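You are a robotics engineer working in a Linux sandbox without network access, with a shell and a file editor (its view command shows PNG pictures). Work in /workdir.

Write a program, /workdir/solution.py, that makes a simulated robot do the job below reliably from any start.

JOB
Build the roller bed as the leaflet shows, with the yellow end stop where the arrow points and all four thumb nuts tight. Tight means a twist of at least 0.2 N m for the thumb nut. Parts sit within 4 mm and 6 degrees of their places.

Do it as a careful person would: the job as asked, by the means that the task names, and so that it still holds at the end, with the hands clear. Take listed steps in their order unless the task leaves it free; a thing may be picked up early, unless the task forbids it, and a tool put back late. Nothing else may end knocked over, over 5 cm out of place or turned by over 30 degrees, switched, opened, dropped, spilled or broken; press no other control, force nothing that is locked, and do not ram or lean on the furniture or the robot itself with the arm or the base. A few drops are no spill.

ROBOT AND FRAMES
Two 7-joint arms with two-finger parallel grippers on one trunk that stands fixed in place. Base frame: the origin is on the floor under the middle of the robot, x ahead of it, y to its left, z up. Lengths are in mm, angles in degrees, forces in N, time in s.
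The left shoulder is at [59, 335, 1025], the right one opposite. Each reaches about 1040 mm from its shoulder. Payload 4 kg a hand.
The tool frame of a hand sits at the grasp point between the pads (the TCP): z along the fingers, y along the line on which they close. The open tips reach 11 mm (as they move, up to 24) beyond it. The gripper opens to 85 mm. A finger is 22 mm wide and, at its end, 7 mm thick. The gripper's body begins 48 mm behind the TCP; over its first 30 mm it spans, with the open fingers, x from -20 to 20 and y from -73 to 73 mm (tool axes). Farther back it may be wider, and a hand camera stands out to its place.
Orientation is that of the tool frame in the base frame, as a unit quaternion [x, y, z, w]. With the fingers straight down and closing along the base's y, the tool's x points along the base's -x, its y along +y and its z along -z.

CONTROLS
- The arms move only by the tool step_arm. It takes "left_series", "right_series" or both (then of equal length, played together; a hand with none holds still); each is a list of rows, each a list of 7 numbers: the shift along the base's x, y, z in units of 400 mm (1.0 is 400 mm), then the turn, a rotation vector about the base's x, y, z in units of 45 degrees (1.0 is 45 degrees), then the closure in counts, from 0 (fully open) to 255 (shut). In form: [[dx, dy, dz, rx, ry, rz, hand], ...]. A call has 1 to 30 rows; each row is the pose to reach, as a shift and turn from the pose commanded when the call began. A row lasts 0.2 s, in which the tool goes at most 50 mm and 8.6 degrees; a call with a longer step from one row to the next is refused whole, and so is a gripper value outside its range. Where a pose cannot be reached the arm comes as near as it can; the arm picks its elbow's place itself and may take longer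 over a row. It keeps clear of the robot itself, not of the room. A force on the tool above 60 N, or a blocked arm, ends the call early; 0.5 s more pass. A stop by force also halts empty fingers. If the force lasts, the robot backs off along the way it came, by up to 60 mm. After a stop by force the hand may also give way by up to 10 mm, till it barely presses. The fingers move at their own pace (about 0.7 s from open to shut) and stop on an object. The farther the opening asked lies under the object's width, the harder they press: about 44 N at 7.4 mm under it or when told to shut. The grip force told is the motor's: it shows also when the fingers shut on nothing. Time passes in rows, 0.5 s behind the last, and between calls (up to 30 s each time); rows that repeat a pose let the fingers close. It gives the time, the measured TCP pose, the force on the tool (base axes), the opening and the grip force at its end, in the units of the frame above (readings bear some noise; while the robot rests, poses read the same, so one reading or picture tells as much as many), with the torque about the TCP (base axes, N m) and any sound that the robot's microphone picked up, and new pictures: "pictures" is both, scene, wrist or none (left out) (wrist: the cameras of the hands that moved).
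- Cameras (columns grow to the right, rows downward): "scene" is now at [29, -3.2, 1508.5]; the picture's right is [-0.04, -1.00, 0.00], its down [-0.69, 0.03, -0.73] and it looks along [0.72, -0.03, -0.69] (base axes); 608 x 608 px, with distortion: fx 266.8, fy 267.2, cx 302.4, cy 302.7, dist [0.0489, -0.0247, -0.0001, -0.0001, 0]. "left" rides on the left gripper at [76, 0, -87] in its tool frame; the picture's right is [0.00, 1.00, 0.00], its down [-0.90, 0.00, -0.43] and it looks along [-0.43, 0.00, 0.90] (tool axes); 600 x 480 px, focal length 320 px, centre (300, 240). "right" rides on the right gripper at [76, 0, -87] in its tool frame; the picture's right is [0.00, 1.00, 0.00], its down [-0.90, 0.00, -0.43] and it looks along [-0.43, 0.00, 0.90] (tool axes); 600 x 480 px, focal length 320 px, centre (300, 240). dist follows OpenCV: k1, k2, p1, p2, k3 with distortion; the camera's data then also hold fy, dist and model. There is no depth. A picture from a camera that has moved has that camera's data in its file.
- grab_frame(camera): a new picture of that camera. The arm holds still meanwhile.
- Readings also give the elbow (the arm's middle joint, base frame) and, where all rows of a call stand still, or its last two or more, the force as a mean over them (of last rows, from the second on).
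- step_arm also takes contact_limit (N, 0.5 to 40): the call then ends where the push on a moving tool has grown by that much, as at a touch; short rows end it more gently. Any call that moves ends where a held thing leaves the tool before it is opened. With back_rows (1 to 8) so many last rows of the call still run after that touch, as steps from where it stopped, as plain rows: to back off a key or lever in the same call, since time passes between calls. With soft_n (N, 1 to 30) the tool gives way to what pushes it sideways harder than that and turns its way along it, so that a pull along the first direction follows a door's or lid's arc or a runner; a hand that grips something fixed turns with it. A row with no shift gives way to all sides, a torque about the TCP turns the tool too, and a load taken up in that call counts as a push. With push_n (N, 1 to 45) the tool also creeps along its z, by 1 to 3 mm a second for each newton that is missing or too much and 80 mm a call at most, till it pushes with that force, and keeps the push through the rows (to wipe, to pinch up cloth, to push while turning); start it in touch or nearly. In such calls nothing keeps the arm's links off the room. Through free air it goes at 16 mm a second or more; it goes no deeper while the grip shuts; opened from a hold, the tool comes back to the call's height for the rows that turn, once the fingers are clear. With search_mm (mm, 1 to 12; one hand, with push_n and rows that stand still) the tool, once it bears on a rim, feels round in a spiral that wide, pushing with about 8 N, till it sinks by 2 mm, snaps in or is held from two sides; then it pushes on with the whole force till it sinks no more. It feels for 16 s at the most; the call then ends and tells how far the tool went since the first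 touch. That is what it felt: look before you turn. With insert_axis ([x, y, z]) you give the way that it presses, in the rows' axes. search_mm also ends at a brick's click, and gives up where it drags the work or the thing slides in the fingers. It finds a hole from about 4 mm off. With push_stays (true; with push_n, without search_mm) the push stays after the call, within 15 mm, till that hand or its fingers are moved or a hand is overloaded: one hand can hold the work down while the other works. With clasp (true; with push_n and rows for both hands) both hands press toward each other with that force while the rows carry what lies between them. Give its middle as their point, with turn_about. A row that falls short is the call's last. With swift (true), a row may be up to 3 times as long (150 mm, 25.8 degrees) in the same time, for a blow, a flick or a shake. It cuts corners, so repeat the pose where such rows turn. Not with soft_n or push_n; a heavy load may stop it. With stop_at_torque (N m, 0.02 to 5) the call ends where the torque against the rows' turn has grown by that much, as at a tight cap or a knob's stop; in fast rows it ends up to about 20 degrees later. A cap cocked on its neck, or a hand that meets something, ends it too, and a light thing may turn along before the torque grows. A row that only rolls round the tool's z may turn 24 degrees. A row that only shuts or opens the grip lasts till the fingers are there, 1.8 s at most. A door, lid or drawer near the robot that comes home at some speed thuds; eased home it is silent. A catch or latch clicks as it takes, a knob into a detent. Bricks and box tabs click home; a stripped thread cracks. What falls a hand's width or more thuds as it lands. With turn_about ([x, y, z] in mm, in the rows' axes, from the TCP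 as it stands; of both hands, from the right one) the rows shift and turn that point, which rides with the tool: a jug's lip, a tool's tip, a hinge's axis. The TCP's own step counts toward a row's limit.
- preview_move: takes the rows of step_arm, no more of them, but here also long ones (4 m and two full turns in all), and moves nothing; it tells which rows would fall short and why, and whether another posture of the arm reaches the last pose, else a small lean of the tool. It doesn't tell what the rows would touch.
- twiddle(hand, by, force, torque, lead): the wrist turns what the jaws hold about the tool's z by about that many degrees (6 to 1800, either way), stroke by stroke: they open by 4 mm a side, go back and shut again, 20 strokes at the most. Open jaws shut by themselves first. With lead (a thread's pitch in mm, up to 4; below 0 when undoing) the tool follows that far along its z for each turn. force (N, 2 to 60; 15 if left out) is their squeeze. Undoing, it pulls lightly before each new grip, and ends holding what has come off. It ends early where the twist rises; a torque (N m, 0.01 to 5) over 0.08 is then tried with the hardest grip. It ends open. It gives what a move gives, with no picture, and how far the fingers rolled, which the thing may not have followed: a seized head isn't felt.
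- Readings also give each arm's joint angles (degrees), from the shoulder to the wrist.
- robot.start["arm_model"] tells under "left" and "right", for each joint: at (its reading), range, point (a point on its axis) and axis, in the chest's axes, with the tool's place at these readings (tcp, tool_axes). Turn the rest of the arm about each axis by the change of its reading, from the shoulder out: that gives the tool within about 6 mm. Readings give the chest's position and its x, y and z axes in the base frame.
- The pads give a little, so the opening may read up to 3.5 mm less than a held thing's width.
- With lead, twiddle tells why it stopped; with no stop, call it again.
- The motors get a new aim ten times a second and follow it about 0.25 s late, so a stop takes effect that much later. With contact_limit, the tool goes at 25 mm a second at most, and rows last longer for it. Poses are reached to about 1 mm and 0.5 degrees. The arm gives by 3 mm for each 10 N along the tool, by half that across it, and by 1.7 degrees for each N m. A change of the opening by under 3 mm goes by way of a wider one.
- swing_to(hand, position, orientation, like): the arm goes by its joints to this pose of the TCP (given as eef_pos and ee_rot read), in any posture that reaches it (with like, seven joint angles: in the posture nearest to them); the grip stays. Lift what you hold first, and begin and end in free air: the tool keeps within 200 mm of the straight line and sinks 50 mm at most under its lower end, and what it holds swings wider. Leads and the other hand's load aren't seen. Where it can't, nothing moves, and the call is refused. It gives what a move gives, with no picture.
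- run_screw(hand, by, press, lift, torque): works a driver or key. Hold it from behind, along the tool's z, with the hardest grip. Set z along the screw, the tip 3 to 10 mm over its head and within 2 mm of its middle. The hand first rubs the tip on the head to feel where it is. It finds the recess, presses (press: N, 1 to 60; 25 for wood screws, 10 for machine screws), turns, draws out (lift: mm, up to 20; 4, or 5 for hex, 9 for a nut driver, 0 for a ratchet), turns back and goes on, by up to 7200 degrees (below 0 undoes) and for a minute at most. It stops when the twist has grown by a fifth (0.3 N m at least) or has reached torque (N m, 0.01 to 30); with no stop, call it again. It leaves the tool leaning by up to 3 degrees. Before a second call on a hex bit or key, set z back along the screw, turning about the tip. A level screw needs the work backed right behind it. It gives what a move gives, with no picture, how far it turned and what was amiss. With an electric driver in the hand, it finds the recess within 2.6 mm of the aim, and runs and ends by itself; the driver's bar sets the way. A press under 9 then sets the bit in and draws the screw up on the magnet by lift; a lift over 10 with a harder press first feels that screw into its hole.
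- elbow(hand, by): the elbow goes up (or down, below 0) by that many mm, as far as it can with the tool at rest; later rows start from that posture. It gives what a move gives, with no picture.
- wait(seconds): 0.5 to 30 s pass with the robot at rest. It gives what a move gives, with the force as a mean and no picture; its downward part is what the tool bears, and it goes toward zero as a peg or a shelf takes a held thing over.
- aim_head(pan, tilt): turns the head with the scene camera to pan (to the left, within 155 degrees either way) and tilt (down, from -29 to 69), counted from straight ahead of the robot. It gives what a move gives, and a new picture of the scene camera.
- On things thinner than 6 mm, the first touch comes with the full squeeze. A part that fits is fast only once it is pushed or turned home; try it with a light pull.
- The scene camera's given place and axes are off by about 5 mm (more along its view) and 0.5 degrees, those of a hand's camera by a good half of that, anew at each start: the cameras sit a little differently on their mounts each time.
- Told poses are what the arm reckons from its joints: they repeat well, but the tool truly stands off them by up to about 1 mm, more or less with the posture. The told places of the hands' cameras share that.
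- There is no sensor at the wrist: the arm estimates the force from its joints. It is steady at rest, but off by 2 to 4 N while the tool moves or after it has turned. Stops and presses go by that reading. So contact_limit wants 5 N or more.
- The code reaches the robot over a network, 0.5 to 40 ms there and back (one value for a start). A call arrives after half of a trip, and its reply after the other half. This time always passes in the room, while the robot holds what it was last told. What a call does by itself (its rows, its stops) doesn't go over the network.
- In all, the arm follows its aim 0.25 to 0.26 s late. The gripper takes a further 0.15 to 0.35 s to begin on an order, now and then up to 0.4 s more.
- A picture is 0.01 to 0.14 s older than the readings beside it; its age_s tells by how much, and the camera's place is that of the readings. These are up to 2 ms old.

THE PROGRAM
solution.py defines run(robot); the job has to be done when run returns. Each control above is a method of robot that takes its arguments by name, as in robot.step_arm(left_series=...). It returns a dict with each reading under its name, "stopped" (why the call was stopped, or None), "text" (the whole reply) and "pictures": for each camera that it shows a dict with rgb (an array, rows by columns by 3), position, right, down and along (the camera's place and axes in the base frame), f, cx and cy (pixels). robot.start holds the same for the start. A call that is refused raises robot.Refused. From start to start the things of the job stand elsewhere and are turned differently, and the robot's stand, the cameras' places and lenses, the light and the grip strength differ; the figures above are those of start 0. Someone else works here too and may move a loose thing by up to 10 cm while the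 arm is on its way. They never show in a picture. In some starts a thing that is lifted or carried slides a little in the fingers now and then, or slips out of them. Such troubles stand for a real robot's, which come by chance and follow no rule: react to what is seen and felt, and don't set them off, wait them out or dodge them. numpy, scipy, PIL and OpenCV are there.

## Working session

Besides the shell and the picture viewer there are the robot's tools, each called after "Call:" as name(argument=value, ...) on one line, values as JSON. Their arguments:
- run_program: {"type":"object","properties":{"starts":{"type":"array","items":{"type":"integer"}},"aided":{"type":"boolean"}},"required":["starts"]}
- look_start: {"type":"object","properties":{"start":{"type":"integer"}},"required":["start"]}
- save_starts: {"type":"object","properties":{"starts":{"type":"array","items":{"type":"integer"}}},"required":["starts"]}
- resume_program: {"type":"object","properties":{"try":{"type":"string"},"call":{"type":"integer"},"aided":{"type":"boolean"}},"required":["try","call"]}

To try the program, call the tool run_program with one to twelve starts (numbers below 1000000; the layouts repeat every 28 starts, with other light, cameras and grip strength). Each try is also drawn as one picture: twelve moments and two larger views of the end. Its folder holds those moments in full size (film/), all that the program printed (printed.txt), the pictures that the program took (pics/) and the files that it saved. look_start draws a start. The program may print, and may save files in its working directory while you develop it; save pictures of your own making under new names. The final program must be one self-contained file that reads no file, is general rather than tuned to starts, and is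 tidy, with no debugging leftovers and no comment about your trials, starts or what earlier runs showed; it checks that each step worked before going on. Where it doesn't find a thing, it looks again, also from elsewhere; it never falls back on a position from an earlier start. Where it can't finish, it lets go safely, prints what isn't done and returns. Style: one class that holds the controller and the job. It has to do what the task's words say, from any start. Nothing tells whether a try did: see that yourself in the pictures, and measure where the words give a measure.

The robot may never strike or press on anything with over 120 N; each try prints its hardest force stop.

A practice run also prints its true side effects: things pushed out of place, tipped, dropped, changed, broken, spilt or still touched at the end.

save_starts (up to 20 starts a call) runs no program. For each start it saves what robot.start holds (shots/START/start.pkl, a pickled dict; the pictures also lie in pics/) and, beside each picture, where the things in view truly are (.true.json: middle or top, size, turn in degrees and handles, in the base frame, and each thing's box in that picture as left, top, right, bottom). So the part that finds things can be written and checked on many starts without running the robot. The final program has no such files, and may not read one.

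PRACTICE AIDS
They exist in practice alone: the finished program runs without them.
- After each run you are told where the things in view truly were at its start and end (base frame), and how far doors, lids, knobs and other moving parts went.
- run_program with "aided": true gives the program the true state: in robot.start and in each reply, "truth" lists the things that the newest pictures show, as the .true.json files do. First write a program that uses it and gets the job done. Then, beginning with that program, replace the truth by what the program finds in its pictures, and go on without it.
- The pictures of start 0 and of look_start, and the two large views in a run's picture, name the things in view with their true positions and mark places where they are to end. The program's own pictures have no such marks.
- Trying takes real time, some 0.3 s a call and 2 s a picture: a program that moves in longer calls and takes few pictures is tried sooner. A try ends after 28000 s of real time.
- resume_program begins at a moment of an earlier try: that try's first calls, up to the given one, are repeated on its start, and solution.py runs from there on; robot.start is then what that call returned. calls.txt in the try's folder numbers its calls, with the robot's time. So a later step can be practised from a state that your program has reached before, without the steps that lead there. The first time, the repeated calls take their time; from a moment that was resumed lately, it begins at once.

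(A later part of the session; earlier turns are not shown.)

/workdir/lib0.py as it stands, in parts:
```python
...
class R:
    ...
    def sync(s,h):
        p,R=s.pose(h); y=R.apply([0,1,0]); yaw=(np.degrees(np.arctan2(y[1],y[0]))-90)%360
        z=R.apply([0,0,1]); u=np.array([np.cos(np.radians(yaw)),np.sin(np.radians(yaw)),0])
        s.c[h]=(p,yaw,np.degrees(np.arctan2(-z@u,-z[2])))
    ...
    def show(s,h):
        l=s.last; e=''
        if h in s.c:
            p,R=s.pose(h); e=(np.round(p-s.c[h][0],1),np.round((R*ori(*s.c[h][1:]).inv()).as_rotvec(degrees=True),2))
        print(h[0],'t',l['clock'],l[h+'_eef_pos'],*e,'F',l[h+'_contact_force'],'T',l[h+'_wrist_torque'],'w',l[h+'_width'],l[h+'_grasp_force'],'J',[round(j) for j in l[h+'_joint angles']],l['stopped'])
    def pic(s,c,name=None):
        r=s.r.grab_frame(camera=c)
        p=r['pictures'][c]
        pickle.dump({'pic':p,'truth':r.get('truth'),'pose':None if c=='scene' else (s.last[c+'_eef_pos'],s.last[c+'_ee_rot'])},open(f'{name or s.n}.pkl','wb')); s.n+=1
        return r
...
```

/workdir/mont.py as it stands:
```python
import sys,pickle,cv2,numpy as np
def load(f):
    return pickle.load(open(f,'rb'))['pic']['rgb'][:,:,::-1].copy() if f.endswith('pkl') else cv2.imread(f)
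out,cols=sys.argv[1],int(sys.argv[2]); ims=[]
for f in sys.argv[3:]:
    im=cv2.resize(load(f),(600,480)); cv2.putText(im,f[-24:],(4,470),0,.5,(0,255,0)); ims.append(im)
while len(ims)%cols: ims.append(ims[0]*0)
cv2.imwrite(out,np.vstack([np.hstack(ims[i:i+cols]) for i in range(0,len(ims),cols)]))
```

Call:
run_program(starts=[0], aided=true)

```text
start 0: the program ran to its end; ended at 76 s after 40 calls; force stops 0; side effects: bed rail is still touched; picture: runs/007_start0/film.png
truly, at the start (base frame, mm): roller bed base middle [684.0, -26.0, 769.0], turned -91.0 degrees; notched rail middle [688.0, 181.0, 754.0], turned -2.0 degrees; keeper strip middle [682.0, 251.0, 751.0], turned -1.0 degrees; notched rail middle [701.0, -227.0, 754.0], turned -3.0 degrees; keeper strip middle [773.0, -280.0, 751.0], turned 1.0 degrees; roller middle [547.0, 381.0, 759.0], turned -91.0 degrees; roller middle [607.0, 381.0, 759.0], turned -91.0 degrees; roller middle [667.0, 380.0, 759.0], turned -91.0 degrees; roller middle [568.0, -440.0, 759.0], turned -74.0 degrees; roller middle [626.0, -423.0, 759.0], turned -74.0 degrees; roller middle [683.0, -407.0, 759.0], turned -74.0 degrees; end stop middle [546.0, 15.0, 756.0], turned -96.0 degrees; thumb nut middle [821.0, 299.0, 749.0], turned 4.0 degrees; thumb nut middle [750.0, 376.0, 749.0], turned 15.0 degrees; thumb nut middle [826.0, -367.0, 749.0], turned -19.0 degrees; thumb nut middle [769.0, -368.0, 749.0], turned 12.0 degrees
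truly, at the end (base frame, mm): roller bed base middle [625.0, -26.0, 769.0], turned -91.0 degrees; notched rail middle [688.0, 181.0, 829.0], turned -2.0 degrees; keeper strip middle [682.0, 251.0, 751.0], turned -1.0 degrees; notched rail middle [701.0, -227.0, 754.0], turned -3.0 degrees; keeper strip middle [773.0, -280.0, 751.0], turned 1.0 degrees; roller middle [547.0, 381.0, 759.0], turned -91.0 degrees; roller middle [607.0, 381.0, 759.0], turned -91.0 degrees; roller middle [667.0, 380.0, 759.0], turned -91.0 degrees; roller middle [568.0, -440.0, 759.0], turned -74.0 degrees; roller middle [626.0, -423.0, 759.0], turned -74.0 degrees; roller middle [683.0, -407.0, 759.0], turned -74.0 degrees; end stop middle [603.0, -61.0, 768.0], turned -91.0 degrees; thumb nut middle [821.0, 299.0, 749.0], turned 4.0 degrees; thumb nut middle [750.0, 376.0, 749.0], turned 15.0 degrees; thumb nut middle [826.0, -367.0, 749.0], turned -19.0 degrees; thumb nut middle [769.0, -368.0, 749.0], turned 12.0 degrees
2] [ 0.23 -0.11  0.11] F [-1.6, -3.0, -1.8] T [0.71, -0.26, -0.08] w 6.1 43.2 J [13, 49, -6, 78, 5, 53, -20] None
l t 50.0 [551.8, 120.6, 800.1] [ 3.8 -0.1  0.1] [-0.   -0.57  0.11] F [6.2, 2.4, 2.8] T [-0.29, -0.75, -0.4] w 6.1 43.1 J [21, 45, -3, 87, 3, 47, -26] None
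r t 50.0 [545.8, -170.1, 800.5] [ 4.5 -0.9  0.5] [ 0.11 -0.69  0.  ] F [6.5, -4.2, -2.7] T [0.82, -0.25, -0.09] w 6.1 43.4 J [15, 43, -5, 92, 6, 44, -23] None
[623.78009718 -26.           0.        ]
l t 51.8 [552.0, 120.5, 799.9] [ 4.  -0.2 -0.1] [-0.   -0.57  0.11] F [0.0, 1.0, 2.6] T [-0.26, -0.55, -0.48] w 24.8 0.0 J [21, 45, -3, 87, 3, 47, -26] None
r t 53.5 [545.8, -170.1, 800.5] [ 4.5 -0.9  0.5] [ 0.11 -0.69  0.  ] F [0.5, -3.4, -2.9] T [0.81, -0.04, -0.1] w 24.8 0.1 J [15, 43, -5, 92, 6, 44, -23] None
l t 55.0 [548.2, 121.1, 900.6] [0.2 0.4 0.6] [-0.   -0.23  0.11] F [-2.7, 0.7, 3.5] T [-0.58, -1.06, -0.48] w 24.8 0.0 J [21, 37, -3, 81, 2, 61, -25] None
r t 56.6 [541.0, -169.2, 900.1] [-0.3  0.   0.1] [ 0.23 -0.34  0.  ] F [-0.1, -3.4, -1.9] T [0.76, -0.18, -0.01] w 24.8 0.1 J [14, 35, -6, 87, 4, 59, -22] None
r t 58.4 [499.5, -400.0, 949.8] [-0.5  0.  -0.2] [ 0.23 -0.23  0.11] F [-1.9, -3.1, -2.1] T [0.86, -0.3, 0.0] w 24.8 0.1 J [-12, 24, -4, 95, 2, 61, 8] None
l t 60.1 [588.8, 60.2, 908.8] [-0.1  0.2  0. ] [-0.14 -0.15  0.09] F [-1.5, 0.9, 2.6] T [-0.44, -0.67, -0.51] w 24.8 0.1 J [40, 33, 9, 95, 17, 32, -46] None
l t 63.4 [619.7, 66.2, 905.1] [-0.3 -0.1  0.5] [-0.2  -0.02  0.18] F [-2.2, 2.4, 2.8] T [-0.29, -0.63, -0.02] w 24.8 0.0 J [-21, 63, -65, 76, 22, 52, 62] None
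l t 68.0 [599.4, -4.1, 889.1] [-0.6 -0.2  0.3] [-0.15 -0.07  0.05] F [-2.8, -0.2, 2.1] T [-0.46, -0.74, -0.51] w 24.8 0.1 J [58, 55, 34, 59, -2, 70, -86] None
l t 70.3 [600.3, 180.8, 900.3] [ 0.3 -0.2  0.3] [-0.23  0.   -0.23] F [-4.0, -0.1, 4.2] T [-0.4, -1.11, -0.31] w 24.8 0.1 J [19, 41, 8, 74, -6, 65, -11] None
l t 71.4 [688.5, 180.9, 842.2] [ 0.1 -0.2  0.2] [0.03 0.36 0.02] F [-2.5, 1.4, 3.2] T [-0.63, -0.85, -0.37] w 39.9 0.0 J [18, 49, 8, 70, -5, 52, -9] None
l t 73.2 [688.4, 181.5, 772.4] [0.  0.4 0.4] [0.03 0.13 0.02] F [-1.4, 0.9, 3.0] T [-0.59, -0.66, -0.33] w 39.9 0.0 J [18, 55, 7, 73, -6, 43, -9] None
l t 74.7 [688.4, 181.5, 772.4] [0.  0.4 0.4] [0.03 0.13 0.02] F [-1.4, 0.2, 5.0] T [-0.49, -0.16, -0.4] w 19.9 44.3 J [18, 55, 7, 73, -6, 43, -9] None
l t 76.4 [688.3, 181.3, 847.1] [-0.1  0.2  0.1] [0.03 0.13 0.02] F [-3.3, 0.2, 1.2] T [-0.38, -0.99, -0.53] w 19.9 44.6 J [18, 49, 8, 70, -5, 52, -9] None
```

```bash
cd /workdir/runs/007_start0; cut -c1-190 printed.txt; python3 /workdir/mont.py /workdir/pics/a.png 3 stop_0.pkl stop_1.pkl drag_left.pkl drag_right.pkl b1.pkl b2.pkl b3.pkl rail_0.pkl rail_1.pkl
```

```text
l t 8.8 [560.3, 249.9, 949.8] F [-3.9, 0.3, 3.4] T [-0.28, -0.99, -0.53] w 85.3 0.0 J [6, 32, -5, 82, 3, 67, -12] None
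r t 15.5 [559.9, -249.5, 949.9] F [-0.7, -3.5, -2.2] T [0.76, -0.19, 0.15] w 85.3 0.1 J [5, 31, -6, 82, 4, 66, -12] None
l t 17.6 [500.1, 399.8, 950.3] [ 0.1 -0.2  0.3] [0.11 0.11 0.11] F [-3.2, -0.5, 3.4] T [-0.26, -0.96, -0.32] w 85.3 0.1 J [-11, 24, -3, 95, 2, 62, 8] None
r t 21.1 [546.6, 14.1, 846.5] [ 0.7 -1.1  1.5] [-0.15  0.17 -0.02] F [-0.7, -1.8, -1.7] T [0.55, -0.19, -0.02] w 24.8 0.1 J [24, 52, -24, 68, 21, 65, 35] None
r t 23.6 [546.0, 15.3, 775.6] [0.1 0.1 0.6] [-0.15  0.17 -0.02] F [-0.9, -2.3, -1.6] T [0.66, -0.2, 0.02] w 24.8 0.1 J [24, 57, -22, 71, 23, 57, 34] None
r t 25.1 [546.0, 15.3, 775.2] [0.1 0.1 0.2] [-0.15  0.17 -0.02] F [-1.1, -2.7, -2.1] T [0.76, -0.18, 0.01] w 4.0 40.4 J [24, 57, -22, 71, 23, 57, 34] None
r t 26.8 [546.1, 15.2, 850.4] [0.2 0.  0.4] [-0.15  0.17 -0.02] F [-1.3, -2.8, -2.5] T [0.72, -0.31, -0.07] w 4.0 40.0 J [24, 51, -24, 67, 20, 65, 35] None
r t 28.5 [659.3, -59.9, 849.4] [-0.7  0.1 -0.6] [ 0.08  0.24 -0.16] F [-1.8, -1.5, -1.9] T [0.38, -0.34, -0.04] w 4.0 40.2 J [16, 60, -24, 48, 22, 75, 54] None
r t 30.8 [660.2, -60.5, 787.1] [ 0.2 -0.5  1.6] [ 0.08  0.08 -0.32] F [-1.3, -1.7, 1.5] T [-0.13, -0.19, -0.03] w 4.0 39.5 J [16, 64, -23, 52, 22, 68, 53] None
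r t 32.1 [660.5, -60.2, 785.2] [ 0.5 -0.2 -0.3] [ 0.16 -0.    0.  ] F [-1.1, -2.0, -2.5] T [0.51, -0.17, -0.11] w 24.8 0.1 J [16, 64, -23, 52, 23, 68, 54] None
r t 33.4 [660.0, -59.7, 860.3] [0.  0.3 0.3] [ 0.16 -0.    0.  ] F [-1.1, -2.5, -2.6] T [0.53, -0.23, -0.15] w 24.8 0.1 J [16, 60, -24, 47, 21, 76, 55] None
r t 36.4 [605.0, -169.6, 859.8] [-0.3 -0.4 -0.2] [ 0.23 -0.23  0.  ] F [-2.0, -3.4, -2.6] T [0.91, -0.32, 0.05] w 24.8 0.0 J [13, 45, -6, 75, 5, 60, -20] None
r t 38.1 [604.9, -169.7, 800.0] [-0.4 -0.5  0. ] [ 0.23 -0.11  0.11] F [-0.8, -1.8, -2.3] T [0.5, -0.14, -0.01] w 24.8 0.1 J [13, 49, -6, 78, 5, 52, -20] None
l t 40.8 [611.9, 121.8, 860.6] [-0.1  1.1  0.6] [ 0.11 -0.    0.  ] F [-2.8, -1.3, 2.5] T [-0.03, -0.92, -0.22] w 24.8 0.2 J [19, 47, -3, 69, 3, 64, -22] None
l t 43.2 [611.8, 120.4, 800.2] [-0.2 -0.3  0.2] [ 0.11 -0.    0.  ] F [-2.6, 1.0, 3.2] T [-0.52, -0.97, -0.3] w 24.8 0.0 J [19, 52, -3, 72, 3, 56, -23] None
l t 44.8 [611.7, 121.5, 800.0] [-0.3  0.8  0. ] [ 0.23 -0.    0.  ] F [-2.7, 3.4, 3.5] T [-0.41, -0.95, -0.27] w 6.1 42.8 J [19, 52, -3, 72, 3, 56, -23] None
r t 46.1 [604.9, -169.4, 800.2] [-0.4 -0.2  0.2] [ 0.23 -0.11  0.11] F [-1.6, -3.0, -1.8] T [0.71, -0.26, -0.08] w 6.1 43.2 J [13, 49, -6, 78, 5, 53, -20] None
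l t 50.0 [551.8, 120.6, 800.1] [ 3.8 -0.1  0.1] [-0.   -0.57  0.11] F [6.2, 2.4, 2.8] T [-0.29, -0.75, -0.4] w 6.1 43.1 J [21, 45, -3, 87, 3, 47, -26] None
r t 50.0 [545.8, -170.1, 800.5] [ 4.5 -0.9  0.5] [ 0.11 -0.69  0.  ] F [6.5, -4.2, -2.7] T [0.82, -0.25, -0.09] w 6.1 43.4 J [15, 43, -5, 92, 6, 44, -23] None
[623.78009718 -26.           0.        ]
l t 51.8 [552.0, 120.5, 799.9] [ 4.  -0.2 -0.1] [-0.   -0.57  0.11] F [0.0, 1.0, 2.6] T [-0.26, -0.55, -0.48] w 24.8 0.0 J [21, 45, -3, 87, 3, 47, -26] None
r t 53.5 [545.8, -170.1, 800.5] [ 4.5 -0.9  0.5] [ 0.11 -0.69  0.  ] F [0.5, -3.4, -2.9] T [0.81, -0.04, -0.1] w 24.8 0.1 J [15, 43, -5, 92, 6, 44, -23] None
l t 55.0 [548.2, 121.1, 900.6] [0.2 0.4 0.6] [-0.   -0.23  0.11] F [-2.7, 0.7, 3.5] T [-0.58, -1.06, -0.48] w 24.8 0.0 J [21, 37, -3, 81, 2, 61, -25] None
r t 56.6 [541.0, -169.2, 900.1] [-0.3  0.   0.1] [ 0.23 -0.34  0.  ] F [-0.1, -3.4, -1.9] T [0.76, -0.18, -0.01] w 24.8 0.1 J [14, 35, -6, 87, 4, 59, -22] None
r t 58.4 [499.5, -400.0, 949.8] [-0.5  0.  -0.2] [ 0.23 -0.23  0.11] F [-1.9, -3.1, -2.1] T [0.86, -0.3, 0.0] w 24.8 0.1 J [-12, 24, -4, 95, 2, 61, 8] None
l t 60.1 [588.8, 60.2, 908.8] [-0.1  0.2  0. ] [-0.14 -0.15  0.09] F [-1.5, 0.9, 2.6] T [-0.44, -0.67, -0.51] w 24.8 0.1 J [40, 33, 9, 95, 17, 32, -46] None
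l t 63.4 [619.7, 66.2, 905.1] [-0.3 -0.1  0.5] [-0.2  -0.02  0.18] F [-2.2, 2.4, 2.8] T [-0.29, -0.63, -0.02] w 24.8 0.0 J [-21, 63, -65, 76, 22, 52, 62] None
l t 68.0 [599.4, -4.1, 889.1] [-0.6 -0.2  0.3] [-0.15 -0.07  0.05] F [-2.8, -0.2, 2.1] T [-0.46, -0.74, -0.51] w 24.8 0.1 J [58, 55, 34, 59, -2, 70, -86] None
l t 70.3 [600.3, 180.8, 900.3] [ 0.3 -0.2  0.3] [-0.23  0.   -0.23] F [-4.0, -0.1, 4.2] T [-0.4, -1.11, -0.31] w 24.8 0.1 J [19, 41, 8, 74, -6, 65, -11] None
l t 71.4 [688.5, 180.9, 842.2] [ 0.1 -0.2  0.2] [0.03 0.36 0.02] F [-2.5, 1.4, 3.2] T [-0.63, -0.85, -0.37] w 39.9 0.0 J [18, 49, 8, 70, -5, 52, -9] None
l t 73.2 [688.4, 181.5, 772.4] [0.  0.4 0.4] [0.03 0.13 0.02] F [-1.4, 0.9, 3.0] T [-0.59, -0.66, -0.33] w 39.9 0.0 J [18, 55, 7, 73, -6, 43, -9] None
l t 74.7 [688.4, 181.5, 772.4] [0.  0.4 0.4] [0.03 0.13 0.02] F [-1.4, 0.2, 5.0] T [-0.49, -0.16, -0.4] w 19.9 44.3 J [18, 55, 7, 73, -6, 43, -9] None
l t 76.4 [688.3, 181.3, 847.1] [-0.1  0.2  0.1] [0.03 0.13 0.02] F [-3.3, 0.2, 1.2] T [-0.38, -0.99, -0.53] w 19.9 44.6 J [18, 49, 8, 70, -5, 52, -9] None
```

View /workdir/pics/a.png

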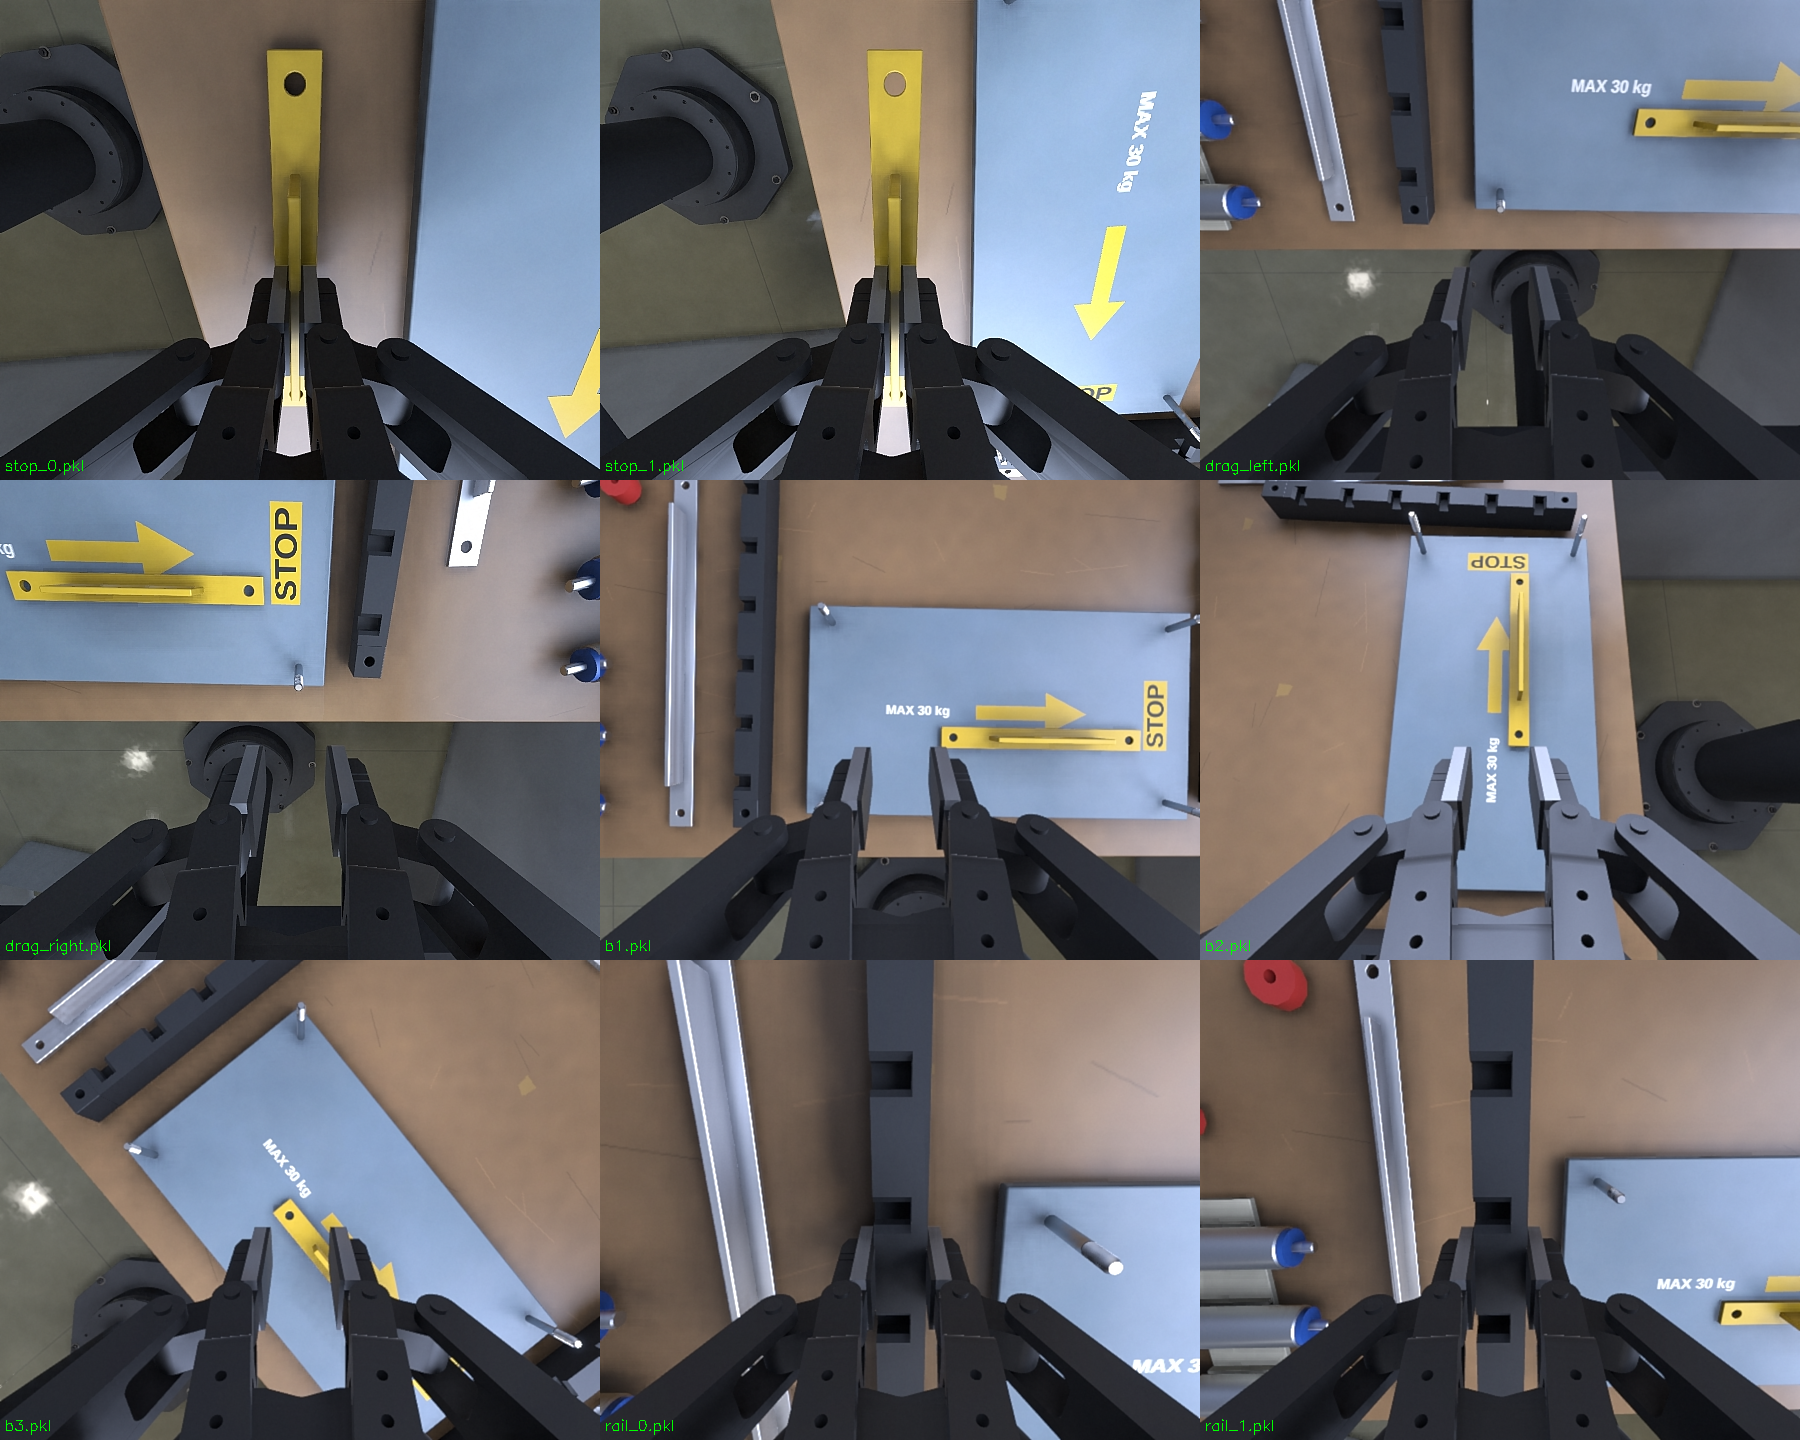

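```bash
cd /workdir; cat >> lib0.py <<'E'
    def both(s,targets,hold=2):
        n=1
        for h,(p,yaw,pitch) in targets.items():
            p0,y0,t0=s.c[h]; n=max(n,int(np.ceil(np.linalg.norm(np.array(p)-p0)/45)),int(np.ceil(np.hypot(yaw-y0,pitch-t0)/8)))
        rows={h+'_series':s.rows(h,*t,45,n) for h,t in targets.items()}
        for k in rows: rows[k]+=[rows[k][-1]]*hold
        s.last=s.r.step_arm(**rows)
        for h in targets: s.show(h)
    def home2(s):
        for h in('left','right'):
            s.sync(h); p,y,t=s.c[h]; y=(y+180)%360-180
            s.c[h]=(p,y+(360 if s.last[h+'_joint angles'][6]<0 else 0),t)
        s.both({'left':([560,260,1080],180,10),'right':([560,-300,1080],180,10)})
E
cat lib0.py > solution.py; cat >> solution.py <<'E'
import time
def run(robot):
    r=R(robot); t=time.time(); r.home2(); print('T',time.time()-t,time.time())
    r.pic('left','sl0'); r.pic('right','sr0'); print('T',time.time()-t)
    r.both({'left':([680,260,1050],180,25),'right':([680,-300,1050],180,25)}); print('T',time.time()-t)
    r.pic('left','sl1'); r.pic('right','sr1'); print('T',time.time()-t)
    r.both({'left':([620,190,900],180,10),'right':([620,-230,900],180,10)})
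    r.pic('left','cl0'); r.pic('right','cr0'); print('T',time.time()-t)
    r.both({'left':([660,220,880],100,15),'right':([660,-260,880],260,15)})
    r.pic('left','cl1'); r.pic('right','cr1'); print('T',time.time()-t)
    r.both({'left':([640,170,900],260,0),'right':([640,-220,900],100,0)})
    r.pic('left','cl2'); r.pic('right','cr2'); print('T',time.time()-t,time.time())
E
```

```text
(no output)
```

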